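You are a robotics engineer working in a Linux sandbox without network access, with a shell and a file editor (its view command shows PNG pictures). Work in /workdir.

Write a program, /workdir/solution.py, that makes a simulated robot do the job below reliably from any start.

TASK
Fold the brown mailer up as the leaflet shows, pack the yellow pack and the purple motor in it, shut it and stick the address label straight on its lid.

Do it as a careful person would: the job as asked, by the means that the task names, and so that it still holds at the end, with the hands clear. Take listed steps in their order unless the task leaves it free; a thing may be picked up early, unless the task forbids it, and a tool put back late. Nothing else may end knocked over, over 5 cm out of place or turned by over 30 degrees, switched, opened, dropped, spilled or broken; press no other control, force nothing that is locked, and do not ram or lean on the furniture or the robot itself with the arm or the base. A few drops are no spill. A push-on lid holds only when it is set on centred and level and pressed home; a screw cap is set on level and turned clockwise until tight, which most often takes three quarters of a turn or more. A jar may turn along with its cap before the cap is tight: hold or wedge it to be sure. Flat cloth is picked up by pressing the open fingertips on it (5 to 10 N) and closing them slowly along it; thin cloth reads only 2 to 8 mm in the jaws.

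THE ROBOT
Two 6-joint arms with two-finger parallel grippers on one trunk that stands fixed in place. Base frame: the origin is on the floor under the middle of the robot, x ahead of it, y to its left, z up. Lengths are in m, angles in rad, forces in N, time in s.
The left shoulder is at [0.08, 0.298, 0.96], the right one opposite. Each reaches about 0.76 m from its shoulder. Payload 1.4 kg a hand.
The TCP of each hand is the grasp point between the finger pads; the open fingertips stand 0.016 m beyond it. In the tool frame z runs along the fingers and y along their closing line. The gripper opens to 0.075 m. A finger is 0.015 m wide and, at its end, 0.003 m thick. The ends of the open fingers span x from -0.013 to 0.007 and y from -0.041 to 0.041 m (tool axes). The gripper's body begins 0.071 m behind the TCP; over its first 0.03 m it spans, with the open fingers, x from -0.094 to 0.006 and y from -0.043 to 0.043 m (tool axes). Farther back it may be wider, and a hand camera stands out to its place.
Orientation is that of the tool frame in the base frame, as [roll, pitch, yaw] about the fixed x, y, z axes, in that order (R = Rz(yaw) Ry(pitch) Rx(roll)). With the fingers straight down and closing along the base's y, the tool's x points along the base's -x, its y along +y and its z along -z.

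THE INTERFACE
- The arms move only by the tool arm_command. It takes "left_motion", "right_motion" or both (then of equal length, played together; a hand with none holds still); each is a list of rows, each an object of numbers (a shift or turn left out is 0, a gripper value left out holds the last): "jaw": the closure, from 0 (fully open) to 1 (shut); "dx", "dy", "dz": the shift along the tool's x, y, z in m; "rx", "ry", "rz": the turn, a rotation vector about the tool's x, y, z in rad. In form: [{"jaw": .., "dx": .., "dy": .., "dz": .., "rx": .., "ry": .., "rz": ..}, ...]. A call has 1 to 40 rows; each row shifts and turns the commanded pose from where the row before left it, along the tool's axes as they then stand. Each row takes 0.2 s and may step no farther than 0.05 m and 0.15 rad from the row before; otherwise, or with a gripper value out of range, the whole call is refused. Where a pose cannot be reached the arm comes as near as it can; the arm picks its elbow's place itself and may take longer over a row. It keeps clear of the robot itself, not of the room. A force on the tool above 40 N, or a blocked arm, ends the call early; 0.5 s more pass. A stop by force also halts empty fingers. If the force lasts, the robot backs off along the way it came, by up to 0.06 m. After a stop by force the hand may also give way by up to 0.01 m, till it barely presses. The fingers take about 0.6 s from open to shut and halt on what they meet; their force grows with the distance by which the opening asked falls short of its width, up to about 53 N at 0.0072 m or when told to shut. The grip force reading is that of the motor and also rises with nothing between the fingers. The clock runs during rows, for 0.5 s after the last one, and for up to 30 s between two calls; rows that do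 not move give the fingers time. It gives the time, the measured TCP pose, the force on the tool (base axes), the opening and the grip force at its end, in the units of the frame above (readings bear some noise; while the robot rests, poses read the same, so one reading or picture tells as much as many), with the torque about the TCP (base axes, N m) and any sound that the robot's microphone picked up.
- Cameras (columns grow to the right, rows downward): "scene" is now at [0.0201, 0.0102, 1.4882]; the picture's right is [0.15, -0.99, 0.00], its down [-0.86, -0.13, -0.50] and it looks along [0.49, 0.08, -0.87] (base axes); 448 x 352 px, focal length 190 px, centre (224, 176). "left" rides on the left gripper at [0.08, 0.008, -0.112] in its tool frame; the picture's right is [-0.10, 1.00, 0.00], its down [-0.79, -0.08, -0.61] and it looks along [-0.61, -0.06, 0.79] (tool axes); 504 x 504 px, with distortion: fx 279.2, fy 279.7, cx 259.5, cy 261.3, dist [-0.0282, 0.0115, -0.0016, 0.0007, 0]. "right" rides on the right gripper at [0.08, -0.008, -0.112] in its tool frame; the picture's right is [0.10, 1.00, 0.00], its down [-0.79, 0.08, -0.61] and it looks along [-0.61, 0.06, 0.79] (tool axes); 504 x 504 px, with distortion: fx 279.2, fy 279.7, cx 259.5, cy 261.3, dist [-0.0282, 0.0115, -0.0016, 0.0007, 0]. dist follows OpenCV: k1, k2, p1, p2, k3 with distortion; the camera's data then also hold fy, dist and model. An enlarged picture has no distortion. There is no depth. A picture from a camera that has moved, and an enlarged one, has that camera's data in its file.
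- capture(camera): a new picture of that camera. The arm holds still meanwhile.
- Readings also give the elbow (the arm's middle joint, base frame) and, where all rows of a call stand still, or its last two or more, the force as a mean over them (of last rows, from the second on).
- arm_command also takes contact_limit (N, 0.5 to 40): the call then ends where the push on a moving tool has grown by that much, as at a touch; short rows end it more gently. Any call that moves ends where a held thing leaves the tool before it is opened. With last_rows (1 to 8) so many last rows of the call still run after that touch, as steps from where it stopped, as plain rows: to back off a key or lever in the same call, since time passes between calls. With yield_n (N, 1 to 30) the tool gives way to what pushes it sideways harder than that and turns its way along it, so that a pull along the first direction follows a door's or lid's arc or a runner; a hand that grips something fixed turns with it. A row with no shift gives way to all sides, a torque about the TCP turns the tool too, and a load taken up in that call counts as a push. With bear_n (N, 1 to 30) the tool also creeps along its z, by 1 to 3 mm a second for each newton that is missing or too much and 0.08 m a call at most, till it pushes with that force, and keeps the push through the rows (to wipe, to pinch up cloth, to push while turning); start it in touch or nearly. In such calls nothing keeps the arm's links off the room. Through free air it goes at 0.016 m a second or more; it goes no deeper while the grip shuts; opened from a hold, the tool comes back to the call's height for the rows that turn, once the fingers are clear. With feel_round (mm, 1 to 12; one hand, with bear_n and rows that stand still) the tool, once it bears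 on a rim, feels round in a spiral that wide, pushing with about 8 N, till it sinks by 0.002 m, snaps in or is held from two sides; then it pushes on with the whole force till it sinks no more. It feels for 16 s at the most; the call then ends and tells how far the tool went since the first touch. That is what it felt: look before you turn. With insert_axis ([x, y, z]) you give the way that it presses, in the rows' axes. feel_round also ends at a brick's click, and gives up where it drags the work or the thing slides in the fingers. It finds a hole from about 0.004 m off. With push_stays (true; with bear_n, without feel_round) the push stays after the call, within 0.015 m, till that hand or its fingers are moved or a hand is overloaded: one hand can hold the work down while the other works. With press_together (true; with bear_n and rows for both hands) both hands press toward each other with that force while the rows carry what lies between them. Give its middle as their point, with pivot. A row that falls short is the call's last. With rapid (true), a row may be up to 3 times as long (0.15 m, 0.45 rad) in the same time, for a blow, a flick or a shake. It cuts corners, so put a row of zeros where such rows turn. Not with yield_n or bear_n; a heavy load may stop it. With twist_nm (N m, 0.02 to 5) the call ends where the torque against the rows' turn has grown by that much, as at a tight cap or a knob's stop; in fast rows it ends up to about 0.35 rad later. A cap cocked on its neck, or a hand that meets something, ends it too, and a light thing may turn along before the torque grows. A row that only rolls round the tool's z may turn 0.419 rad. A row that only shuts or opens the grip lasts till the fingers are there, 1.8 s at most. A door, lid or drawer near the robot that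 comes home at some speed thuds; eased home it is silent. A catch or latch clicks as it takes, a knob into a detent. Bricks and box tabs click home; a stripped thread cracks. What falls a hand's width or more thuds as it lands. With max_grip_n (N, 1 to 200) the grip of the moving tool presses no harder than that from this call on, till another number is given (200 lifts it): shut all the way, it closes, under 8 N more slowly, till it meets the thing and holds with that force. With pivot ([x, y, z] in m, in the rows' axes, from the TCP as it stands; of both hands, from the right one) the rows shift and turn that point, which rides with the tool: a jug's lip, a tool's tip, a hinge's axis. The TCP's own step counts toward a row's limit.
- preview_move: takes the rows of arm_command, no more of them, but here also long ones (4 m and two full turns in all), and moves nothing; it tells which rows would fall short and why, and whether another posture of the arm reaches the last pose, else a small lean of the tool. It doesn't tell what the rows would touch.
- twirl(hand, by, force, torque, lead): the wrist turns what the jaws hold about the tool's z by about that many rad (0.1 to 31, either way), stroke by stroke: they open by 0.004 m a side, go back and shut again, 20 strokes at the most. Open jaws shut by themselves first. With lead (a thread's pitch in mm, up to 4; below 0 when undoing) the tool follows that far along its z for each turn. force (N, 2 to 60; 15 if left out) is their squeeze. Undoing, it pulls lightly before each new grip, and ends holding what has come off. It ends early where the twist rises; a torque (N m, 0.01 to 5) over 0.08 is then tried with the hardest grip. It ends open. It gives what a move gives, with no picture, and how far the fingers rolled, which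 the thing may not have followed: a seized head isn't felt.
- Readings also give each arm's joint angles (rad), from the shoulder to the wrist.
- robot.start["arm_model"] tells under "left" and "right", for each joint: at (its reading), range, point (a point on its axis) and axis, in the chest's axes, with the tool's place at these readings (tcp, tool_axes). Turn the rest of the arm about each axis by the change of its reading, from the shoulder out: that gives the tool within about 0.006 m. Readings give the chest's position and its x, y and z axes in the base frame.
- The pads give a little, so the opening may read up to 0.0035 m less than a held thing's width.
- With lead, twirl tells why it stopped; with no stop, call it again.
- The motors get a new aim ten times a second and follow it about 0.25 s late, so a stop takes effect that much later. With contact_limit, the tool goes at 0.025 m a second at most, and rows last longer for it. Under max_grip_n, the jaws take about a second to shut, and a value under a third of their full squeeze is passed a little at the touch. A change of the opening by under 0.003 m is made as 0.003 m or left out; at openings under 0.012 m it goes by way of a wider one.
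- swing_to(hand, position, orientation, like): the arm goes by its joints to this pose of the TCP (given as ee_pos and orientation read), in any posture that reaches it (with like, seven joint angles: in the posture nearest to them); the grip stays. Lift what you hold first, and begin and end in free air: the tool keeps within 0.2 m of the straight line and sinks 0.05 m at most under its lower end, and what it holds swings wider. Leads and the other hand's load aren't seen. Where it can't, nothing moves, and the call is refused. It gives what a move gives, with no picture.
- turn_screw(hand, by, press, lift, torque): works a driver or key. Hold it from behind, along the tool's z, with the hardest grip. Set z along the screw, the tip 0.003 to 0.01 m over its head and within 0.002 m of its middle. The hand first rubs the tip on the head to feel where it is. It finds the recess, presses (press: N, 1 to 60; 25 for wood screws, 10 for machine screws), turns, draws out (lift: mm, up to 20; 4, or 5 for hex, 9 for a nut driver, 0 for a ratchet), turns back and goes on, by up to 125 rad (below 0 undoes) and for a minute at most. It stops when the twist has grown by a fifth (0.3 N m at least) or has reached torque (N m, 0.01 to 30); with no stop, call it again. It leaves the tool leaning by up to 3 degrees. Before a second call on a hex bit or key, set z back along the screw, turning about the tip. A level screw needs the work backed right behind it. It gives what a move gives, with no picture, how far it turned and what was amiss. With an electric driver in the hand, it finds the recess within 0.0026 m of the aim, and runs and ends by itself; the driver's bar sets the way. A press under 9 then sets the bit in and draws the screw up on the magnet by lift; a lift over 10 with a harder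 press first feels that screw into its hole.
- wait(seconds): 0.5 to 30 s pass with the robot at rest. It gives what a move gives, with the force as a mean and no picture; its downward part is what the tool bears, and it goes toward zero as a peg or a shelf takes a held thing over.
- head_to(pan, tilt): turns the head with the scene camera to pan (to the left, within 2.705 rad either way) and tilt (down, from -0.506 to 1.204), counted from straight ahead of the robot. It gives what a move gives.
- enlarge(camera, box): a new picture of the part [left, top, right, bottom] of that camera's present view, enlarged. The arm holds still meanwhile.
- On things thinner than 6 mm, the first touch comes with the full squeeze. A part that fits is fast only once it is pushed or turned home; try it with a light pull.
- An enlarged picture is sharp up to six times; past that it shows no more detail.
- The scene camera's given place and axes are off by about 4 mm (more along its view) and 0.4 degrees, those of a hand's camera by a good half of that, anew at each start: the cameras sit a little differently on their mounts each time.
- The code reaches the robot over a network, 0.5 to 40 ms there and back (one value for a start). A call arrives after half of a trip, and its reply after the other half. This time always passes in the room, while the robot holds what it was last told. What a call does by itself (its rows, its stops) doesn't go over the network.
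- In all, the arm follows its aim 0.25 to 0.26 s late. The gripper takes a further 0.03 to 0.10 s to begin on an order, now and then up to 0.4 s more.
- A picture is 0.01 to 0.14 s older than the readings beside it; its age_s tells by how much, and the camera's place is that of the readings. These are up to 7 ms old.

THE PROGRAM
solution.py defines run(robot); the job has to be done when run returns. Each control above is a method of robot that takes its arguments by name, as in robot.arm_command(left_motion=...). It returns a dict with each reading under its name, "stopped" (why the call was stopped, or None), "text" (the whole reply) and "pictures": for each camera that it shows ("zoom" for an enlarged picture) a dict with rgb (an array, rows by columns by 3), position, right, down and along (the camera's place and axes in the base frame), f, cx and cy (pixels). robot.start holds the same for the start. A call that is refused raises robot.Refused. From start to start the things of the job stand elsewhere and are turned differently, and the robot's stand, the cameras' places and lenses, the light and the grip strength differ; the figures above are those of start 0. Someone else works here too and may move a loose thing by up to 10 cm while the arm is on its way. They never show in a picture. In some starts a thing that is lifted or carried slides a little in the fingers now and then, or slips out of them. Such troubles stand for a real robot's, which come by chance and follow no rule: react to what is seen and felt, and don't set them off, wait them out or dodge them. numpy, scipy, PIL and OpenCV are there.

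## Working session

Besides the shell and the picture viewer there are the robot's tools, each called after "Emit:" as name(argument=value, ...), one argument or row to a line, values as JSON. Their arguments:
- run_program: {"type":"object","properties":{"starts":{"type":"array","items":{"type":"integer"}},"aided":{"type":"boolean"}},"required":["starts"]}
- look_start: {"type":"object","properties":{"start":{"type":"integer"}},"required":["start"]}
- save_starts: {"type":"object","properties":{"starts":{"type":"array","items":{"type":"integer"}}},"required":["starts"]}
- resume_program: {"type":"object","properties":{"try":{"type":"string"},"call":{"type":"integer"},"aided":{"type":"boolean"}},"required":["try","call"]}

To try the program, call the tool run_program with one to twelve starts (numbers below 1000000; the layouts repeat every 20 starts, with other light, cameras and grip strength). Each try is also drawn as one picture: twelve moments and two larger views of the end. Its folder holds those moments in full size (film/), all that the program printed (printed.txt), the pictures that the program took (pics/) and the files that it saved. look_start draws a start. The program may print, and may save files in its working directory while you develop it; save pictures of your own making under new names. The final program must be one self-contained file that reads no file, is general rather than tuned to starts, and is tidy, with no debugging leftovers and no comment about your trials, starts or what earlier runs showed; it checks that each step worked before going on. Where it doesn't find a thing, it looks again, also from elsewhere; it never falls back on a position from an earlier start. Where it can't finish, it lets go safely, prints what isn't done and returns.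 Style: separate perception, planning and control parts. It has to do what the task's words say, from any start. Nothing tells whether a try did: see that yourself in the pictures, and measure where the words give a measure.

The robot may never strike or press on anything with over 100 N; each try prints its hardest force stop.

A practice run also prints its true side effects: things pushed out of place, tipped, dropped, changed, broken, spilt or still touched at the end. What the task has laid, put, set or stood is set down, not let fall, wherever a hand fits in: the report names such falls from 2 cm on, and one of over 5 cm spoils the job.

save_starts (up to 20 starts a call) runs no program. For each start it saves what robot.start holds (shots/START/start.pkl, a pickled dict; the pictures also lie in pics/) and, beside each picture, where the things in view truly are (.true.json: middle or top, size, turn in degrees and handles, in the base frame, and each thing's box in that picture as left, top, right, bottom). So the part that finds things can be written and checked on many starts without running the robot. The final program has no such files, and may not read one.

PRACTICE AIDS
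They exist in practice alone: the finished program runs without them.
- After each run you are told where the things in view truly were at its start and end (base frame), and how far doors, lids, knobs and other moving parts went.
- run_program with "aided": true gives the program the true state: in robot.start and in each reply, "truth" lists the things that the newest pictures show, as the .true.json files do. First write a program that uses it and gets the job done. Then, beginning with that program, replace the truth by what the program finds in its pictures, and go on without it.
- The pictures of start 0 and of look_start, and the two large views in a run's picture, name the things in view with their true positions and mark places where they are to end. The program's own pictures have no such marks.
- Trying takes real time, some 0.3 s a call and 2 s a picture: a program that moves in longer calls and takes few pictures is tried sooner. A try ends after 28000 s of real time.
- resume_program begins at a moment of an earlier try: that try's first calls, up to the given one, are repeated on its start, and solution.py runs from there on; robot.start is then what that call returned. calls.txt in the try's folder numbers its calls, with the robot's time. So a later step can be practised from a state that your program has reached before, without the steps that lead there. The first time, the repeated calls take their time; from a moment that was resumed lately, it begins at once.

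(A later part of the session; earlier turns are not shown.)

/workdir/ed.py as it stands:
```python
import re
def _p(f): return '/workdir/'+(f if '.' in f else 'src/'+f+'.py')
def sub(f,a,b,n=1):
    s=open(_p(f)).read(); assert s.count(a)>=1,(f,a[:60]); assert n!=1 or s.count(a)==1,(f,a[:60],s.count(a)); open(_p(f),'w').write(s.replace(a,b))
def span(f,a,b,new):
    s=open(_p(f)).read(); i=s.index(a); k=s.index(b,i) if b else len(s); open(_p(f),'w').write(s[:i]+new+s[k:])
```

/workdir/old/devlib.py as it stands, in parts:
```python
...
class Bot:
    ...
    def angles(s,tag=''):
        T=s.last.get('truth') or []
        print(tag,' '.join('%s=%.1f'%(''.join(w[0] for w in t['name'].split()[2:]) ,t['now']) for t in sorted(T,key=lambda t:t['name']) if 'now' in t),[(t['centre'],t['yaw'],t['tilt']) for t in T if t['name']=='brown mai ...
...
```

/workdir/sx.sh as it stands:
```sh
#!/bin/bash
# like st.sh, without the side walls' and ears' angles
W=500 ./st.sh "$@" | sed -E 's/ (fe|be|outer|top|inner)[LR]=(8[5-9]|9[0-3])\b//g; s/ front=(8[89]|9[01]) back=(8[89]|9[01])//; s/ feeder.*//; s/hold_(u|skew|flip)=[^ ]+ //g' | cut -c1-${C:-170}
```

```bash
cd /workdir && sed -n 135,352p src/i_steps.py; cat src/g_moves.py
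```

```text
            s.via(*bending(40, 42), step=0.03)
            s.add(*bending(20, 62), step=0.03)
            for angle in (80, 94):
                then = scene.but(back=rest, front=angle)
                s.add(pinching(then.panel("front"), place, 90 + skew, flip).pushing(-3 * Z), None, then, step=0.03)
            s.stages[-1].pause = 2
            done = pinching(scene.but(front=75).panel("front"), place, 90 + skew, flip)
            s.via(done)
            s.via(done.opened(0.05))
            s.via(done.opened(0.05).backed(0.05), None, scene.but(back=rest, front=48), step=0.03)
            return s

        self.perform(self.plan("raise the front wall", script_of, lambda hand: dict(
            scoop_u=(-0.066, 0.066), tilt=(7, 9), u=(-0.062, 0.062), flip=(-1, 1), skew=(-48, 48), hold_u=(-0.068, 0.068), hold_v=(0.078, 0.108),
            **self.pin(hand)), lambda scoop_u, u, hold_u, skew, **_:
            0.15 * abs(scoop_u - hold_u) + 0.1 * abs(scoop_u - u) + 0.01 * (abs(u) < 0.028) + 0.01 * (abs(scoop_u) < 0.022) + 1e-4 * abs(skew), movable=False))

    def press_flat(self, script, work, hold, force, panel="base"):
        """Stages that set the holding fingers on a panel, which may stand tipped, and press it down."""
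        pressed, ends = script.scene, apply(hold.T, [(0, y * hold.opening / 2, TIP[2]) for y in (-1, 1)])
        rise = apply(self.scene.panel(panel) @ inv(pressed.panel(panel)), ends) - ends
        rise = np.where(rise[..., 0, 2:] > rise[..., 1, 2:], rise[..., 0, :], rise[..., 1, :])
        script.add(work, hold.moved(rise + 0.03 * Z), self.scene)
        script.via(None, hold.moved(rise + 0.004 * Z), step=0.015)
        script.via(None, hold.moved(0.002 * Z), step=0.012)
        script.via(None, hold.pushing(-force * Z), pressed, pause=0)

    def sweep(self, script, name, at, angles, away, dwell, or_else=lambda angle: ()):
        """Stages in which shut fingers bend a crease through these angles, hold it there and let it spring back."""
        scene, start, top = script.scene, angles[0], angles[-1]
        end = SET_SHARE * top
        script.add(at(start))
        for k, angle in enumerate(angles[1:], 1):
            script.add(at(angle, np.clip((angle - start) / 30, 0, 1)), None, scene.but(**{name: angle}),
                       step=0.009, pause=dwell if angle == top else None)
            for angles_then in or_else(angle):
                script.or_else(**angles_then)
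        for angle in np.linspace(top, end - 8, 5)[1:]:
            script.via(at(angle), step=0.03)
        script.add(at(end - 8).backed(away), None, scene.but(**{name: end}), step=0.03)

    def crease_front(self, top=144):
        """Bends the front wall right over, so that it springs back to upright."""
        scene = self.scene.laid_flat()
        angles = np.linspace(scene.angles["front"] - 4, top, 7)

        def script_of(hand, u, heading, tilt, roll, follow, hold_u, hold_v, hold_heading, hold_tilt):
            def at(angle, load=0.0):
                R = scene.box[:3, :3] @ rot(-X * rad(follow * (angle - top))[..., None]) @ aim(heading, tilt, roll)
                return sweeping(scene.but(front=angle).panel("front"), FRONT_AND_EARS, -side * u, -0.103, R,
                                load * np.interp(angle, [125, top], [3.8, 11]))
            side, s = self.arms[hand].side, Script(hand, scene, ["front"])
            hold = straddling(scene.box, side * hold_u, hold_v - 0.022 * abs(cos(hold_heading)), hold_heading, hold_tilt, 0.04)
            self.press_flat(s, at(angles[0]).backed(0.04), hold, 20)
            self.sweep(s, "front", at, angles, 0.04, 12)
            s.via(None, hold)
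            s.via(None, hold.moved(0.05 * Z))
            return s

        self.perform(self.plan("fold the front wall", script_of, lambda hand: dict(
            u=(0.022, 0.065), follow=(0, 0.4), hold_u=(-0.02, 0.07), hold_v=(0.03, 0.043), **self.stance(hand, tilt=(10, 55)),
            **self.pin(hand)),
            lambda u, hold_u, heading, tilt, **_: 0.15 * (u + hold_u) + 3e-4 * np.maximum(30 - tilt * sin(heading), 0)))

    def crease_back(self, top=147):
        """Bends the back wall right over, by the lid and at last by its own rim, so that it springs back to upright."""
        scene = self.scene.laid_flat()
        angles = np.r_[np.linspace(scene.angles["back"] - 4, 95, 4), 110, 122, 133]
        self.attempts["crease again"] += scene.angles["back"] > 76

        def script_of(hand, first_u, last_u, first_v, last_v, follow, heading, tilt, roll, hold_u, hold_heading, hold_tilt, **last):
            def at(angle, load=0.0, slid=0.0):
                stance = between((heading, tilt, roll), last.values(), slid)
                R = scene.box[:3, :3] @ rot(X * rad((1 - slid) * follow * (angle - top))[..., None]) @ aim(*stance)
                u, v = between((first_u, first_v), (last_u, last_v), np.interp(angle, [angles[0], 100], [0, 1]))
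                v = v + slid * (0.106 - v)
                return lifting_lid(scene.but(back=angle), -side * u, v, R, load * 0.24 / (v - 0.0515))
            side, s = self.arms[hand].side, Script(hand, scene, ["lid", "back", "wingL", "wingR"])
            hold = straddling(scene.box, side * hold_u, 0, hold_heading, hold_tilt, 0.072)
            self.press_flat(s, at(angles[0]).backed(0.07), hold, 22)
            s.add(at(angles[0]))
            for angle in angles[1:]:
                w, then = at(angle, np.clip((angle - angles[0]) / 30, 0, 1)), scene.but(back=angle)
                s.add(sparing_wing(w, then, "RL"[int(side > 0)]), None, then)
            for slid in (0.5, 1):
                w = at(131, 0.9, slid)
                s.add(w.pushing(w.force - 0.45 * np.linalg.norm(w.force, axis=-1)[..., None] * s.scene.panel("back")[:3, 1]))
            bent = at(top, 0, 1).pushing(scene.box[:3, :3] @ [0, -3.8, -11.4])
            s.add(bent, None, scene.but(back=top), pause=0, check=lambda: self.bear_on(hand, bent, scene.but(back=top).panel("back")))
            s.via(at(133, 1, 1), step=0.03)
            s.via(at(133, 1, 0.5), step=0.03)
            for angle in np.linspace(133, 72, 5):
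                s.via(at(angle, 0.5 * (angle > 100)), step=0.03)
            s.add(at(72).backed(0.07), None, scene.but(back=80), step=0.03)
            s.via(None, hold)
            s.via(None, hold.moved(0.05 * Z))
            return s

        self.perform(self.plan("fold the back wall", script_of, lambda hand: dict(
            first_u=(0.05, 0.095), last_u=(0, 0.062), first_v=(0.165, 0.19), last_v=(0.16, 0.2), follow=(0, 0.5), hold_u=(0.14, 0.195),
            **self.stance(hand, tilt=(30, 70)), **self.pin(hand, (-48, 48)), **self.stance(hand, "last_", (0, 50))),
            lambda first_u, last_u, last_v, hold_u, heading, roll, last_heading, last_roll, **_:
            0.15 * first_u + 0.02 * (last_u + hold_u) / (last_v - 0.05) + 2e-5 * (abs(heading - last_heading) + abs(roll - last_roll))))

    def bear_on(self, hand, w, wall, torque=0.82):
        """Keeps a torque on the back wall, wherever on it the fingers have come to lie, and eases it as the wall creeps."""
        outward, inward = wall[:3, 1], wall[:3, 2]
        reached = lambda: apply(self.hands.pose(hand), TIP) - apply(w.T, TIP)
        start = reached() @ inward
        for k in range(5):
            lever, crept = 0.0545 + reached() @ outward, reached() @ inward - start
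            torque = np.clip(torque * (1 - 30 * (crept - 0.009) * (k > 0)), 0.6, 0.92)
            self.hands.go(hand, w.pushing(unit(w.force) * torque / max(lever, 0.056) + np.clip(500 * (0.05 - lever), 0, 4) * outward))
            self.hands.wait(2)
            self.note("bear")

    # ---- ears and side walls ---------------------------------------------------------
    def hold_front(self, script, work, hold_u, hold_skew, hold_flip, upright=88):
        """Stages that take the front wall in the jaws, set it upright and press it on the board.

        Gives the holding hand's way, and a function that adds the stages in which it lets go."""
        scene = script.scene
        place = vec(self.arms[script.hand].side * hold_u, -0.094, 0)
        at = lambda angle, opening=0.0: pinching(scene.but(front=angle).panel("front"), place, 90 + hold_skew, hold_flip, opening)
        script.touched = {**script.touched, other_than(script.hand): ["front"]}
        around = at(scene.angles["front"], self.gape())
        script.add(work, around.backed(0.045))
        script.add(None, around, pause=0)
        script.via(None, around.opened(0), pause=0.5, check=self.gripped(other_than(script.hand), "front wall"))
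        script.via(None, at(upright).pushing(-12 * Z), scene.but(front=min(upright, 89)), pause=0)

        def release(front=scene.angles["front"], **angles):
            script.via(None, at(upright))
            for w in (at(front), at(front, self.gape()), at(front, self.gape()).backed(0.05)):
                script.via(None, w, script.scene.but(front=front, **angles))
        return at(upright), release

    HOLD_FRONT = dict(hold_u=(0.028, 0.055), hold_skew=(-50, 50), hold_flip=(-1, 1))

    def fold_ear(self, wall, tag, top=156):
        """Pushes an ear in until it nearly lies on its wall, so that it springs back to square."""
        scene, name = self.scene.laid_flat(), wall + "_ear" + tag
        side, end = 1 if tag == "R" else -1, 1 if wall == "back" else -1
        angles = np.linspace(scene.angles[name] - 10, top, 8)
        leant = scene.angles["back"]
        parts = [part * (side, end) for part in (rectangle(0.105, 0.127, 0.0545, 0.082 if wall == "back" else 0.099),
                                                 rectangle(0.06, 0.095, 0.0515, 0.1165), rectangle(0.08, 0.127, 0.092, 0.105))]

        def script_of(hand, v, heading, tilt, roll, last_heading, last_tilt, last_roll, turn_at, **hold):
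            def at(angle, load=0.0):
                stance = between((heading, tilt, roll), (last_heading, last_tilt, last_roll), np.clip(0.5 + (angle - turn_at) / 130, 0, 1))
                then = scene.but(front=88, back=np.interp(angle, [-10, 20, 80, 130], [leant + 4, 86, 86, 66]), **{name: angle})
                risen = np.interp(angle, [60, 110], [-0.006, 0.003]) * (wall == "back")
                return sweeping(then.panel(name), OUTLINES[name], side * 0.115, end * (v + risen), scene.box[:3, :3] @ aim(*stance), load * 2.6,
                                parts[:2 + (wall == "back")])
            s = Script(hand, scene, [name])
            _, release = self.hold_front(s, at(angles[0]).backed(0.06), **hold)
            self.sweep(s, name, at, angles, 0.07, 2, lambda angle: [{"back": back} for back in ((91, leant + 6) if angle < 110 else (60,)) if wall == "back"])
            release()
            return s

        self.perform(self.plan("fold the " + name, script_of, lambda hand: dict(
            **self.HOLD_FRONT, **self.stance(hand, tilt=(0, 58)), **self.stance(hand, "last_"), turn_at=(50, 100),
            v=(0.066, 0.07) if wall == "back" else (0.067, 0.074)),
            lambda v, heading, roll, last_heading, last_roll, tilt, last_tilt, **_:
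            0.05 * v + 1e-5 * (abs(heading - last_heading) + abs(roll - last_roll) + tilt + last_tilt), [HANDS[side > 0]]))

    def set_back_wall(self, goal):
        """The back crease has some friction: a push on a wing, from behind or from the front, sets the wall's lean."""
        scene = self.scene.laid_flat()
        face = np.sign(goal - scene.angles["back"])
        start, goal = scene.angles["back"] - 9 * face, goal + face * min(1 + 2 * self.attempt, 4)
        by_flat_wing = [hand for hand, tag in zip(HANDS, "LR") if abs(scene.angles["wing" + tag]) < 30]

        def script_of(hand, u, heading, tilt, roll, **hold):
            def at(angle, push=0.0):
                frame = scene.but(back=angle).panel(wing) @ np.diag([face, 1, face, 1])
                return sweeping(frame, OUTLINES[wing] * (face, 1), face * side * u, 0.172, scene.box[:3, :3] @ aim(heading, tilt, roll), push)
            side = -self.arms[hand].side
            wing = "wing" + "LR"[int(side > 0)]
            s = Script(hand, scene, [wing])
            _, release = self.hold_front(s, at(start).backed(0.05), **hold)
            s.add(at(start))
            s.add(at(goal, 0.5), None, s.scene.but(back=goal), step=0.008, pause=1)
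            s.add(at(goal - 13 * face), step=0.006)
            s.add(at(goal - 13 * face).backed(0.05))
            release()
            return s

        self.perform(self.plan("set the back wall's lean", script_of, lambda hand: dict(
            **self.HOLD_FRONT, u=(0.1, 0.115), **self.stance(hand, tilt=(20, 70))), lambda u, **_: 0.1 * u, by_flat_wing or HANDS))

    def flatten_wing(self, tag):
        """A wing that has been bent forward would catch the rising side flap; the jaws turn it back."""
        scene, name, side = self.scene.laid_flat(), "wing" + tag, 1 if tag == "R" else -1
        start = scene.angles[name]

        def script_of(hand, slant, flip, **hold):
            def at(angle, opening=0.0):
                then = s.scene.but(**{name: angle})
                held = then.but(lid=10)
                return pinching(held.panel(name), vec(side * 0.11, 0.175, 0), -90 - side * slant, flip, opening), None, then if opening else held
            s = Script(hand, scene, [name])
            _, release = self.hold_front(s, at(start, 0.045)[0].backed(0.05), **hold)
            s.add(*at(start, 0.045), pause=0)
            s.via(*at(start), pause=0.5, check=self.gripped(hand, name))
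            s.add(*at(-min(20 + 0.8 * start, 55)), pause=2)
            s.via(*at(-5))
            s.via(*at(-5, 0.045))
            s.add(at(-5, 0.045)[0].backed(0.05))
            release()
            return s

        self.perform(self.plan("flatten the " + name, script_of, lambda hand: dict(**self.HOLD_FRONT, slant=(-10, 75), flip=(-1, 1)),
                               hands=[HANDS[side > 0]]))

    def roll_side(self, tag):
        """Tips the mailer to get a finger under a side flap, stands the flap against the ears and rolls it over them:


# ======================================================================================
# Planning: the ways of the fingertips, in the frame of the mailer
# ======================================================================================
TIP_HALF_WIDTH = 0.007
SET_SHARE = 0.56           # of the angle at which a crease is held for some seconds, it keeps this share
SHUT_FINGERS = np.array([p for s in np.arange(0, 0.081, 0.005) for p in finger_corners(0, s)]) - TIP
LID_AND_WINGS = both_halves([(0.126, 0.11), (0.126, 0.28)])
FRONT_AND_EARS = both_halves([(0.127, -0.1165), (0.127, -0.05)])
BLANK_BARS = both_halves([(0.218, -0.046), (0.218, 0.046)]), both_halves([(0.066, -0.1165), (0.066, 0.27)])
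PUSHED_EDGES = np.array([[(side * u, v, 0), (side * out_u, out_v, 0)] for side in (-1, 1) for u, v, out_u, out_v in (
    (0.07, -0.1165, 0, -1), (0.1272, -0.085, 1, 0), (0.195, -0.047, 0, -1), (0.195, 0.047, 0, 1), (0.128, 0.176, 1, 0), (0.067, 0.245, 1, 0))])

# Of each item: where it is gripped, its widths there, the quarter turns between grips, the squeeze, points that the
# fingers keep off, a point on its top, the turn after which it looks the same, where it is set down in the mailer
# (u, v, yaw), the play in that yaw, and the span of u in which it may end.
ITEMS = {"pack": dict(grip=(0, 0, 0.004), widths=np.array([0.04, 0.056]), every=1, squeeze=9, spared=[(0, 0, -0.1)],
                      top=0.013 * Z, alike=180, seat=(0.02, 0.004, 90), turns=(0, 0), span=np.array([0.028, 0.041])),
         "motor": dict(grip=(0.019, 0, -0.007), widths=np.array([0.026, 0.026]), every=2, squeeze=30,
                       spared=[(0, y, z) for y in (-0.019, 0.019) for z in (-0.01, 0.002)] + [(-0.026, 0, 0.018)],
                       top=0.002 * Z - 0.012 * X, alike=0, seat=(-0.025, 0.004, -90), turns=(-180, 180), span=np.array([-0.031, -0.015]))}
LABEL_SEAT = pose([0.008, 0.001, 0.0665])


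def tip_reach(R, direction, opening=0.0):
    """How far the fingertips stand out from their middle in a direction."""
    return TIP_HALF_WIDTH * np.abs(dot(R[..., 0], direction)) + (opening / 2 + FINGER_END) * np.abs(dot(R[..., 1], direction))


def pad(R, opening, direction):
    """The end of the pad that faces in this direction."""
    return vec(0, -np.sign(dot(R[..., 1], direction)) * opening / 2, TIP[2])


def straddling(box, u, v, heading, tilt, opening=0.06):
    """Both fingertips set on the flat card, apart, so that it can neither slide nor turn."""
    R = aim(heading, tilt, heading + 180)
    return way(box, vec(u, v, CARD / 2 + tip_reach(R, Z)), R, opening)


def scooping(scene, u, R, opening, squeeze, lift, depth):
    """A pad, with the axes R (base frame), against the front wall's free edge, which friction carries round the back crease."""
    edge = apply(scene.panel("front"), vec(u, -0.1165, 0))
    along = unit(apply(scene.panel("front"), -0.1165 * Y) - apply(scene.box, BACK_CREASE))
    return way(np.eye(4), edge - CARD / 3 * Z, R, opening, pad(R, opening, np.cross(Z, scene.box[:3, 0])) - depth * Z,
               lift * np.cross(along, scene.box[:3, 0]) - squeeze * along)


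def sweeping(frame, outline, u, v, R, push=0.0, parts=()):
    """Shut fingers with the axes R (base frame) against the outer face of a panel that lies at this frame.

    Of the parts of the panel, they should touch the first and stay off the others."""
    R = frame[:3, :3].T @ R
    P = vec(u, v, 0)[..., None, :] + SHUT_FINGERS @ np.swapaxes(R, -1, -2)
    reach = [(P[..., 2] - np.maximum(beyond(part, P), 0)).max(-1) for part in (outline, *parts)]
    w = way(frame, vec(u, v, -reach[0] - CARD / 2), R, force=vec(0, 0, push))
    w.room = 0.009 + 1.5 * (reach[1] - np.max(reach[2:], 0)) if parts else PLENTY
    return w


def lifting_lid(scene, u, v, R, push):
    """Shut fingers under the lid. They have no room where they cross its rim so steeply that they might miss it."""
    w = sweeping(scene.panel("lid"), LID_AND_WINGS, u, v, R, push)
    w.room = 0.085 + 0.11 * dot(R[..., 2], scene.panel("lid")[:3, 2])
    return w


def sparing_wing(w, scene, tag):
    """A way that lifts the lid by a wing. It has no room where the wing's crease would give before the back wall's,
    unless the fingers lie so flat under the wing that it cannot slip off them."""
    T = inv(scene.panel("lid")) @ w.T
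    P = apply(T, SHUT_FINGERS + TIP)
    first = np.argmax(P[..., 2] - 3 * np.maximum(beyond(OUTLINES["wing" + tag], P), 0), -1)
    touch = np.take_along_axis(P, first[..., None, None], -2)[..., 0, :]
    levers, flank = (abs(touch[..., 0]) - OUTLINES["lid"][0, 0]) / (touch[..., 1] - BACK_CREASE[1]), np.abs(touch - apply(T, TIP))
    w.room = np.minimum(w.room, np.maximum(0.16 * (0.42 - levers), 0.06 * (1 - np.arctan2(flank[..., 2], flank[..., 0]))))
    return w


def rectangle(u0, u1, v0, v1):
    return np.array([(u0, v0), (u1, v0), (u1, v1), (u0, v1)])


def with_one_finger(shut, opening, direction):
    """The way of shut fingers, made by the one of the open fingers that lies toward this direction."""
    point = pad(shut.T[..., :3, :3], opening, -direction)
    return Way(shut.T @ pose(TIP - point), opening, point, shut.force)


def pinching(frame, place, heading, flip, opening=0.0):
    """The jaws round a panel that lies at this frame, the fingers pointing along `heading` in its plane."""
    z = vec(cos(heading), sin(heading), 0)
    y = (np.sign(flip) + 0 * heading)[..., None] * Z
    return way(frame, place, np.stack([np.cross(y, z), y, z], -1), opening)


def leaning(across, lean):
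    """Tool axes with the jaws closing along u: the tips swung toward +u by `across`, and toward +v by `lean`."""
    return rot(vec(0, -rad(across), 0)) @ aim(90, lean, -90)


def between(first, last, share):
    return [a + share * (b - a) for a, b in zip(first, last)]
```

```bash
cd /workdir && cat ear.sh; for d in runs/085_*; do awk '/^STEP/{on=($2=="fold_ear" && $3=="back"); if(on) h=$4} on&&/plan fold/{p=$0} on&&/^ +[0-9]+ c[0-9]+ .* o[0-9]+ .* o[0-9]+ /{match($0,/back=[0-9]+/); b=b" "substr($0,RSTART+5,RLENGTH-5)} on&&/look/{if(b!=""){sub(/.*hold_flip=[^ ]+ /,"",p); gsub(/last_|heading=|tilt=|roll=|turn_at=/,"",p); print FILENAME, h, p, "|", b}; b=""}' $d/log.txt; done | sed 's/runs.085_start//; s/.log.txt//' | cut -c1-170
```

```text
#!/bin/bash
r=$1; w=${2:-back}; k=${w:0:1}e
for d in runs/${r}_start*; do awk -v n=${d#*start} -v w=$w -v k=$k '/^STEP/{on=($2=="fold_ear" && $3==w); tag=$4; tr=""; mv=0} /move the mailer/{mv=1} on&&/plan fold/&&!/ELSE/{p=$0; sub(/.*hold_flip=[^ ]* /,"",p); gsub(/last_|eading|ilt|oll|urn_at|=/,"",p); gsub(/\.[0-9]+ /," ",p); sub(/ cost.*/,"",p); match($0," v=[^ ]+"); p=p substr($0,RSTART+6,3)} on&&/^ +[0-9]+ c/&&$1>2{a="."; if(match($0,k tag "=-?[0-9]+")) a=substr($0,RSTART+4,RLENGTH-4); b=""; if(match($0," " w "=-?[0-9]+")) b=substr($0,RSTART+length(w)+2,RLENGTH-length(w)-2); tr=tr " " a "/" b} on&&/look/&&!mv{x="";if(match($0,k tag "=[^ ]+")) x=substr($0,RSTART,RLENGTH); print n,tag,p,"|",tr,"=>",x}' $d/log.txt; done
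20607 L 9.52 48.5 -65.9 40.8 41.1 0.841 88.2 v=0.0698 room 9 cost 16 11s  |  80 80 80 79 80
20607 R 173 50.1 -108 101 48 -108 62 v=0.0693 room 9 cost 24 14s  |  80 80 80 63 74
20910 L -5.88 56.2 -117 34.3 42.4 -8.37 57.6 v=0.0685 room 9 cost 12 11s  |  70 70 70 70 79 80 80 80 80 70 67 67 67
20910 R 182 42.1 -114 145 48 -143 50 v=0.0683 room 12 cost 15 11s  |  71 72 72 72 78 78 78 78 78 69 60 66 67
21213 L 5.44 45.3 -66.1 31.5 46.8 -24.5 76.3 v=0.07 room 9 cost 16 12s  |  75 75 75 72 73
21213 R 159 53.4 -114 124 48 -120 84 v=0.0671 room 7 cost 25 18s ELSEWHERE 439 175 -73.7 fr |  74 74 74 58 68
30002 L -13.9 53.5 -123 32.8 47.1 -18.3 60.6 v=0.0694 room 9 cost 15 11s  |  70 70 70 70 75 75 72 67 55 41 20 34 35
30002 L 33.8 48.6 -67.9 30.8 47.7 -35.7 60.8 v=0.066 room 16 cost 7 11s  |  35 36 36 36 36 36 36 33 19 9  12 13
30009 L 1.36 41.1 -60.2 32.9 45.9 -22.6 52 v=0.07 room 9 cost 16 13s  |  77 77 77 77 85 85 85 85 85 76 76 76 76
30009 R 191 45.4 -102 110 48 -110 52.9 v=0.07 room 11 cost 18 14s  |  77 77 77 77 81 82 82 82 75 68 63 72 72
30011 L 1.03 44.6 -68.6 35.1 47.6 -24.9 73.5 v=0.0686 room 9 cost 16 13s  |  76 76 76 76 82 82 82 82 82 76 75 76 76
30011 R 164 56.1 -106 97 48 -103 78.8 v=0.0677 room 9 cost 16 10s  |  76 76 76 76 86 86 86 86 77 67 62 70 70
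30016 L 12.9 42.2 -59 38.2 41.5 6.5 81.2 v=0.0694 room 9 cost 23 12s  |  76 77 77 77 82 83 83 83 83 76 76 76 76
30016 R 163 44.3 -127 125 48 -121 74.7 v=0.07 room 9 cost 22 14s  |  77 77 77 77 80 80 80 80 78 73 58 70 70
30019 L 4.66 41.6 -59 34.9 48 -16.7 78.2 v=0.07 room 9 cost 16 12s  |  77 77 77 75 77
30019 R 198 43.1 -97.9 88.7 48 -114 74.2 v=0.0696 room 9 cost 31 15s  |  77 77 77 63 71
30026 L -4.31 46 -75.6 37.4 48 -33.9 69 v=0.07 room 10 cost 17 13s  |  76 76 76 74 76
30026 R 162 45.4 -123 134 38.7 -178 50 v=0.07 room 9 cost 17 14s  |  76 76 76 63 70
30040 L -22 55.1 -123 29.1 47.3 -22.9 69.5 v=0.0675 room 8 cost 19 13s  |  73 73 73 73 74 76 77 77 77 72 72 72 72
30040 R 158 53.4 -113 103 48 -105 75.6 v=0.0679 room 7 cost 19 15s ELSEWHERE 482 90 -78.1 fro |  72 72 72 72 86 88 88 87 80 68 59 68 68
30043 L -1.04 40.8 -59.3 66.3 47.9 -64.4 50 v=0.07 room 9 cost 21 12s  |  77 77 77 77 81 82 83 83 78 76 75 76 76
30043 R 144 55.9 -128 130 22.8 -201 50 v=0.07 room 7 cost 23 10s  |  76 76 76 76 84 86 86 85 84 74 64 70 70
8198 L 3.67 43.6 -65.3 31.4 47.9 -27.9 64.7 v=0.069 room 9 cost 15 13s  |  76 76 76 76 81 81 81 81 81 76 75 75 76
8198 R 169 41.5 -125 141 41.9 -179 50.9 v=0.07 room 9 cost 13 12s  |  76 76 76 76 83 84 83 83 83 72 63 69 69
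```

```bash
cd /workdir && python - <<'E'
from ed import *
sub('i_steps','''[leant + 4, 86, 86, 66]), **{name: angle})
                risen = np.interp(angle, [60, 110], [-0.006, 0.003]) * (wall == "back")''','''[leant + 4, pushed, pushed, 66]), **{name: angle})
                risen = np.interp(angle, [35, 90], [-0.006, 0.003]) * (wall == "back")''')
sub('i_steps','''        leant = scene.angles["back"]
''','''        leant, pushed = scene.angles["back"], min(scene.angles["back"] + 11, 86)
''')
E
C=260 ./sx.sh 085 'fold_wing' 30009 | head -60; sed -n 642,803p src/i_steps.py
```

```text
== 30009
STEP fold_wing L try 0 call 418 t=872
 plan fold the wingL left heading=9.43 tilt=54.7 roll=-55.8 last_heading=55.1 last_tilt=67.4 last_roll=-58.5 turn_at=95.8 v=0.162 room 16 cost 5 7s 
 1 c421 l o0 e[0,2,3] F[0,0,0] r o37 e[0,-1,3] F[0,0,0] | 472 93 -90.0
 2 c423 l o0 e[0,2,3] F[1,0,0] r o2 e[0,-1,3] F[0,0,1] | 472 93 -90.0
 3 c424 l o0 e[0,2,3] F[0,0,0] r o2 e[0,-2,4] F[-2,-2,11] | 472 93 -90.0
 11 c426 l o0 e[7,3,7] F[-2,1,1] r o2 e[-1,-3,4] F[-1,-1,13] | 472 93 -90.0 lid=-7 wingL=167
 20 c427 l o0 e[1,-2,-2] F[1,0,-1] r o36 e[-2,0,-5] F[2,0,0] | 472 93 -90.0 wingL=99
 look p429 471 91 -89.9 feL=100(!90) wingL=98 beR=82  | packIN 36 3 91 (1 2 -0) motorIN -26 3 -89 (1 2 1)
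STEP fold_wing R try 0 call 430 t=911
 plan fold the wingR right heading=179 tilt=39.4 roll=-104 last_heading=171 last_tilt=74.7 last_roll=76.3 turn_at=92.7 v=0.172 room 7 cost 52 9s 
 plan fold the wingR right heading=194 tilt=52.1 roll=-111 last_heading=175 last_tilt=75 last_roll=82.4 turn_at=94.7 v=0.172 room 6 cost 22 11s ELSEWHERE 362 127 -87.3 fr
 plan move the mailer left u=0.028 skew=-0.000 flip=0.615 room 19 cost 2 3s 
 1 c433 l o36 e[0,1,4] F[0,0,0] | 472 93 -90.0
 2 c435 l o2 e[0,1,3] F[0,-1,0] | 472 92 -90.0
 7 c436 l o2 e[4,-3,3] F[0,0,1] | 368 123 -88.0
 9 c437 l o36 e[1,1,-2] F[1,0,-1] | 368 123 -88.0 wingL=99
 TROUBLE Postponed 
 look p443 368 121 -88.0 feL=100(!89) wingL=98 beR=82  | packIN 36 4 93 (1 1 2) motorIN -27 3 -89 (1 1 1)
STEP fold_wing R try 0 call 444 t=953
 plan fold the wingR right heading=198 tilt=47.3 roll=-100 last_heading=174 last_tilt=75 last_roll=80.5 turn_at=91.8 v=0.172 room 6 cost 22 9s 
 1 c447 r o0 e[-3,3,1] F[-1,1,-1] l o36 e[3,-1,2] F[1,1,0] | 368 123 -88.0 wingL=99
 2 c449 r o0 e[-3,3,1] F[-1,0,-1] l o2 e[1,-1,1] F[1,0,0] | 369 123 -88.0 wingL=99
 3 c450 r o0 e[-3,3,1] F[-1,0,0] l o2 e[1,-1,2] F[-1,0,12] | 369 123 -88.0 wingL=99
 11 c452 r o0 e[8,-4,2] F[-2,0,0] l o2 e[0,0,1] F[-1,0,14] | 368 123 -88.0 lid=-6 wingR=169
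 20 c453 r o0 e[-2,2,-5] F[1,0,0] l o36 e[0,0,-1] F[0,1,-2] | 368 123 -88.0 wingL=99 wingR=100
 look p455 368 122 -88.0 feL=100(!90) wingL=98 beR=82 wingR=86  | packIN 35 4 92 (2 1 1) motorIN -26 3 -90 (1 2 0)
STEP fold_wing R try 1 call 456 t=1002
 plan fold the wingR right heading=221 tilt=44.4 roll=-102 last_heading=139 last_tilt=75 last_roll=-115 turn_at=101 v=0.162 room 7 cost 19 8s 
 plan fold the wingR right heading=195 tilt=45.8 roll=-111 last_heading=140 last_tilt=75 last_roll=-113 turn_at=99.9 v=0.162 room 7 cost 17 12s ELSEWHERE 421 34 -93.5 fro
 1 c459 r o0 e[0,0,-3] F[0,0,0] l o36 e[2,0,3] F[-1,1,0] | 368 123 -88.0 wingL=99 wingR=100
 2 c461 r o0 e[0,0,-3] F[-1,0,0] l o2 e[0,0,1] F[-1,0,2] | 368 123 -88.0 wingL=99 wingR=100
 3 c462 r o0 e[0,0,-3] F[0,0,0] l o2 e[-1,0,2] F[-3,2,12] | 368 123 -88.0 wingL=99 wingR=100
 11 c464 r o0 e[9,-3,4] F[0,1,1] l o2 e[-1,1,2] F[-1,0,13] | 368 123 -88.0 lid=-6 wingR=172
 20 c465 r o0 e[-1,-1,-2] F[-1,0,0] l o36 e[-1,2,-1] F[0,-1,-1] | 368 123 -88.0 wingL=99 wingR=103
 look p467 368 122 -87.9 feL=100(!90) wingL=99 beR=82 wingR=86  | packIN 36 4 91 (2 1 -1) motorIN -26 2 -88 (-0 1 2)
STEP fold_wing R try 2 call 468 t=1055
 plan fold the wingR right heading=190 tilt=0 roll=-141 last_heading=143 last_tilt=75 last_roll=-146 turn_at=66.8 v=0.163 room 7 cost 20 9s 
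 plan fold the wingR right heading=144 tilt=0 roll=-158 last_heading=143 last_tilt=64.7 last_roll=-158 turn_at=60.1 v=0.162 room 7 cost 17 11s ELSEWHERE 467 109 -82.9 fr
 1 c471 r o0 e[-1,2,1] F[0,0,0] l o36 e[1,0,1] F[0,-1,1] | 368 123 -88.0 wingL=99 wingR=103
 2 c473 r o0 e[-1,2,1] F[0,1,0] l o2 e[1,0,1] F[0,0,0] | 368 123 -88.0 wingL=99 wingR=103
 3 c474 r o0 e[-1,2,1] F[1,-1,1] l o2 e[0,0,2] F[-1,2,12] | 368 123 -88.0 wingL=99 wingR=103
 11 c476 r o0 e[8,-4,5] F[-1,-1,1] l o2 e[-1,0,2] F[0,1,13] | 368 123 -88.0 lid=-5 wingR=172
 20 c477 r o0 e[-1,0,-3] F[0,-1,-1] l o36 e[-3,1,0] F[0,0,0] | 367 123 -88.0 wingL=99 wingR=103
 look p479 367 122 -87.9 feL=100(!90) wingL=99 beR=82 wingR=87  | packIN 35 5 92 (3 1 -1) motorIN -26 3 -92 (-0 1 -1)
STEP fold_wing R try 3 call 480 t=1105
 plan fold the wingR right heading=191 tilt=22.4 roll=-145 last_heading=143 last_tilt=75 last_roll=-146 turn_at=100 v=0.162 room 6 cost 21 8s 
 plan fold the wingR right heading=168 tilt=18.6 roll=-158 last_heading=144 last_tilt=75 last_roll=-158 turn_at=98.5 v=0.162 room 6 cost 19 11s ELSEWHERE 467 103 -74.8 fr
 1 c483 r o0 e[1,-1,-2] F[0,0,0] l o36 e[1,1,2] F[1,0,1] | 367 123 -88.0 wingL=99 wingR=103
 2 c485 r o0 e[1,-1,-2] F[-1,2,0] l o2 e[0,2,1] F[-1,0,1] | 367 123 -88.0 wingL=99 wingR=103
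 3 c486 r o0 e[1,-1,-2] F[-1,0,0] l o2 e[-2,3,2] F[-2,3,14] | 367 123 -88.0 wingL=99 wingR=103
 11 c488 r o0 e[9,-3,3] F[-1,0,2] l o2 e[-1,2,2] F[0,0,13] | 367 123 -88.0 lid=-6 wingR=172
 20 c489 r o0 e[-2,1,-5] F[-1,1,-1] l o36 e[-2,0,-1] F[-1,0,0] | 367 123 -88.0 wingL=99 wingR=104
 look p491 366 121 -87.9 feL=100(!90) wingL=99 beR=82 wingR=87  | packIN 36 5 93 (3 -0 1) motorIN -27 3 -91 (-0 1 -0)
STEP fold_wing R try 4 call 492 t=1155
STOP ('fold_wing',('R',)) t=1155 cpu=388
    def fold_tuck(self, top=92):
        """Takes the tuck flap in the jaws and turns it over about its crease, bearing down on the upright lid."""
        scene = self.scene
        start = scene.angles["tuck"]

        def script_of(hand, u, slant, flip, reach):
            def at(angle, load=0.0):
                then = scene.but(tuck=angle)
                w = pinching(then.panel("tuck"), vec(side * u, 0.216 + reach, 0), -90 - side * slant, flip)
                hinge = apply(inv(w.T) @ then.panel("tuck"), np.array([0, 0.21, 0]))
                return Way(w.T, 0, hinge, -load * then.panel("lid")[:3, 1]), None, then
            side, s = -self.arms[hand].side, Script(hand, scene, ["tuck"])
            grip = at(start)[0].opened(0.03)
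            s.add(grip.backed(0.04))
            s.add(grip, pause=0)
            s.via(grip.opened(0), pause=0.5, check=self.gripped(hand, "tuck flap"))
            for angle in np.linspace(start, top, 6):
                s.add(*at(angle, 4))
            s.stages[-1].pause = 8
            s.via(*at(SET_SHARE * top, 1))
            done = at(SET_SHARE * top)[0].opened(0.03)
            s.via(done)
            s.add(done.backed(0.05))
            return s

        self.perform(self.plan("fold the tuck flap", script_of, lambda hand: dict(
            u=(0, 0.04), slant=(0, 60), flip=(-1, 1), reach=(0.025, 0.038))))

    def fold_wing(self, tag, top=165):
        """Pushes a wing over until it lies on the lid, so that it springs back to a little past square."""
        scene, name, side = self.scene, "wing" + tag, 1 if tag == "R" else -1
        angles = np.linspace(scene.angles[name] - 10, top, 8)
        parts = [part * (side, 1) for part in (rectangle(0.102, 0.128, 0.145, 0.185), rectangle(0.05, 0.092, 0.1165, 0.216),
                                               rectangle(0.08, 0.128, 0.192, 0.21))]

        def script_of(hand, v, heading, tilt, roll, last_heading, last_tilt, last_roll, turn_at, **hold):
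            def at(angle, load=0.0):
                stance = between((heading, tilt, roll), (last_heading, last_tilt, last_roll), np.clip(0.5 + (angle - turn_at) / 130, 0, 1))
                then = scene.but(lid=scene.angles["lid"] + 8 * load * cos(angle), **{name: angle})
                return sweeping(then.panel(name), OUTLINES[name], side * 0.112, v, scene.box[:3, :3] @ aim(*stance), load * 3, parts)
            s = Script(hand, scene, [name])
            _, release = self.hold_front(s, at(angles[0]).backed(0.06), **hold, upright=92)
            self.sweep(s, name, at, angles, 0.07, 8)
            release()
            return s

        self.perform(self.plan("fold the " + name, script_of, lambda hand: dict(
            **self.HOLD_FRONT, **self.stance(hand, tilt=(0, 70)), **self.stance(hand, "last_", (0, 75)), turn_at=(50, 110), v=(0.162, 0.172)),
            lambda v, heading, roll, last_heading, last_roll, tilt, last_tilt, **_:
            0.1 * (v - 0.16) + 1e-5 * (abs(heading - last_heading) + abs(roll - last_roll) + tilt + last_tilt), [HANDS[side > 0]]))

    def shut_lid(self, bent=116):
        """Sets the open jaws astride the tuck's crease: one finger keeps the tuck bent while the other brings the lid
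        down, until the tuck is inside the front wall."""
        scene = self.scene
        start, rest = scene.angles["lid"], scene.angles["tuck"]

        def script_of(hand, u, across, flip, first_lean):
            def tool(lean, opening, direction):
                R = rot(vec(rad(lean), 0, 0)) @ aim(0, across, 90 + 90 * np.sign(flip))
                return R, opening, pad(R, opening, direction) + vec(TIP_HALF_WIDTH * np.clip(-7 * R[..., 2, 0], -1, 1), 0, 0)

            def astride(lid, tuck, load=1.0, lever=0.038):
                turn, then = first_lean + 0.8 * np.clip(lid - 22, 0, 35), scene.but(lid=lid, tuck=tuck)
                under, tip = panel_pose("lid", then.angles), apply(panel_pose("tuck", then.angles), vec(0, 0.216 + lever, -CARD / 2))
                reach = (apply(inv(under), tip)[2] + CARD / 2) / cos(lid - np.mean(turn))
                force = load * vec(0, min(4.2 * sin(lid), 2.2), -max(4.2 * cos(lid), 3.2))
                return way(scene.box, tip + vec(u, 0, 0), *tool(turn, reach if tuck > 95 else 0.055, Y), force), None, then

            def pressing(lid, turn, opening, force):
                then = scene.but(lid=lid, tuck=100)
                under = panel_pose("lid", then.angles)
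                return way(scene.box, apply(under, vec(u, 0.18, -CARD / 2)), *tool(turn, opening, -Y), -force * Z), None, then

            s = Script(hand, scene, ["tuck", "lid", "wingL", "wingR", "front"])
            if start < 60:
                s.add(astride(start, rest - 10, 0, 0.043)[0].moved(0.03 * Z))
                s.add(*astride(start, rest, 0, 0.043), step=0.01)
                s.add(*astride(min(start + 6, 48), 92, 0.8, 0.04), step=0.01)
                for lid in (22, 34, 45, 56, 66):
                    s.add(*astride(max(lid, min(start + 6, 48)), bent), step=0.008)
            else:
                s.add(pressing(start - 20, 16, 0.044, 0)[0])
            s.add(*pressing(74, 16, 0.044, 5), step=0.004)
            s.add(*pressing(82, 8, 0.054, 5), step=0.004)
            s.add(*pressing(90, 4, 0.06, 6), step=0.004)
            s.add(*pressing(90, 4, 0.06, 12), pause=5)
            s.via(pressing(90, 4, 0.06, 0)[0], pause=0)
            s.add(pressing(90, 0, FULL_OPENING, 0)[0].moved(0.06 * Z), None, scene.but(lid=90, tuck=90))
            return s

        self.perform(self.plan("shut the lid", script_of, lambda hand: dict(
            u=(-0.025, 0.025), across=(-35, 35), flip=(-1, 1), first_lean=(-8, 5)),
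            lambda u, across, first_lean, **_: 0.1 * abs(u) + 2e-4 * abs(across) + 2e-4 * abs(first_lean + 4)))

    # ---- the label -------------------------------------------------------------------
    def stick_label(self):
        """Takes the label by the end that stands out of the feeder, peels it off and lays it on the lid, far end first."""
        if not self.label_grip:
            self.done.discard("label")
            self.find_closely("feeder")
        scene, label, hinge = self.scene, self.scene.blocks["feeder"][0] @ LABEL_ON_FEEDER, np.array([0, -0.012, 0])
        goal = scene.box @ LABEL_SEAT

        def script_of(hand, u, slant, skew, flip, last_slant, hold_heading, hold_tilt):
            def holding(frame, slant, lift=0.0, ahead=0.0):
                frame = frame @ pose([0, ahead, lift]) @ turn_about(hinge, vec(-rad(slant), 0, 0))
                return pinching(frame, place, 90 + skew, flip)
            place = vec(u, -0.031, 0)
            grip = pinching(label @ turn_about(place, vec(-rad(slant), 0, 0)), place, 90 + skew, flip, 0.03)
            hold = straddling(goal @ pose(-CARD / 2 * Z), 0, 0.02, hold_heading, hold_tilt, 0.02)
            s = Script(hand, scene, ["feeder", "lid"], ["lid"])
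            load = inv(holding(label, 0).T) @ label @ pose(0.01 * Y), np.array([0.06, 0.06, 0.02])
            if not self.label_grip:
                s.add(grip.backed(0.05))
                s.via(grip.backed(0.04), pause=0, check=lambda: self.confirm(hand, "feeder", scene.blocks["feeder"][0]))
                s.add(grip, step=0.01, settle=True)
                s.via(grip.opened(0.016))
                s.via(holding(label, slant), step=0.005, pause=0.5, check=lambda: self.done.add("label"))
                s.add(holding(label, slant, 0.03, 0.004), step=0.005)
                s.add(holding(label, slant, 0.085, 0.02), step=0.008, pause=0, check=lambda: self.label_grip.update(u=u, skew=skew, flip=flip))
            s.add(holding(goal, last_slant, 0.08), free=True, load=load)
            s.via(holding(goal, last_slant, 0.055 * sin(np.mean(last_slant)) + 0.025, 0.006), pause=0, check=self.check_unmoved)
            s.via(holding(goal, last_slant, 0.055 * sin(np.mean(last_slant)) + 0.008, 0.006), step=0.01, settle=True)
            laid = holding(goal, last_slant)
            s.add(laid, step=0.005, pause=0, check=self.label_grip.clear)
            s.add(None, hold.moved(0.04 * Z), free=True)
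            s.add(None, hold.moved(0.002 * Z), step=0.01, pause=0)
            s.add(None, hold.pushing(-8 * Z), pause=0)
            below = Way(laid.T, 0.014, pad(laid.T[..., :3, :3], 0.014, Z))
            below = below.moved(apply(laid.T, TIP) - laid.T[..., :3, 3] - turned(laid.T[..., :3, :3], below.point))
            s.via(below, pause=0)
            s.add(below.moved(-0.03 * goal[:3, 1]), step=0.004, pause=0)
            s.add(below.moved(-0.03 * goal[:3, 1]).backed(0.03), hold)
            s.via(None, hold.moved(0.05 * Z))
            return s

        self.perform(self.plan("stick the label on", script_of, lambda hand: dict(
            u=(-0.015, 0.015), slant=(15, 55), skew=(-60, 60), flip=(-1, 1), last_slant=(20, 50), **self.pin(hand, (0, 48)))
            | {name: (value, value) for name, value in self.label_grip.items()},
            lambda u, slant, skew, last_slant, **_: 0.1 * abs(u) + 2e-4 * (slant + last_slant) + 1e-4 * abs(skew), ["right"], False))

    def smooth_label(self):
        """Presses the label on, row by row from its far end, and with it the lid home."""
        scene = self.scene
        label = scene.box @ pose(np.r_[apply(inv(scene.box), self.label[:3, 3])[:2], LABEL_SEAT[2, 3]])

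        def script_of(hand, tilt, flip):
            s = Script(hand, scene, ["lid"])
            for v in np.linspace(0.03, -0.032, 5):
                R = aim(90, tilt, 90 * np.sign(flip))
                on = way(label, vec(0, v, tip_reach(R, Z)), R, 0.036)
                s.add(on.moved((0.025 if s.stages else 0.04) * Z))
                s.via(on.moved(0.002 * Z), step=0.01, pause=0)
                s.via(on.pushing(-12 * Z), pause=0.5)
                s.via(on)
                s.via(on.moved(0.025 * Z))
            return s

        self.perform(self.plan("press the label on", script_of, lambda hand: dict(tilt=(-10, 35), flip=(-1, 1)),
                               lambda tilt, **_: 1e-4 * abs(tilt), movable=False))
        self.done.add("smoothed")
```

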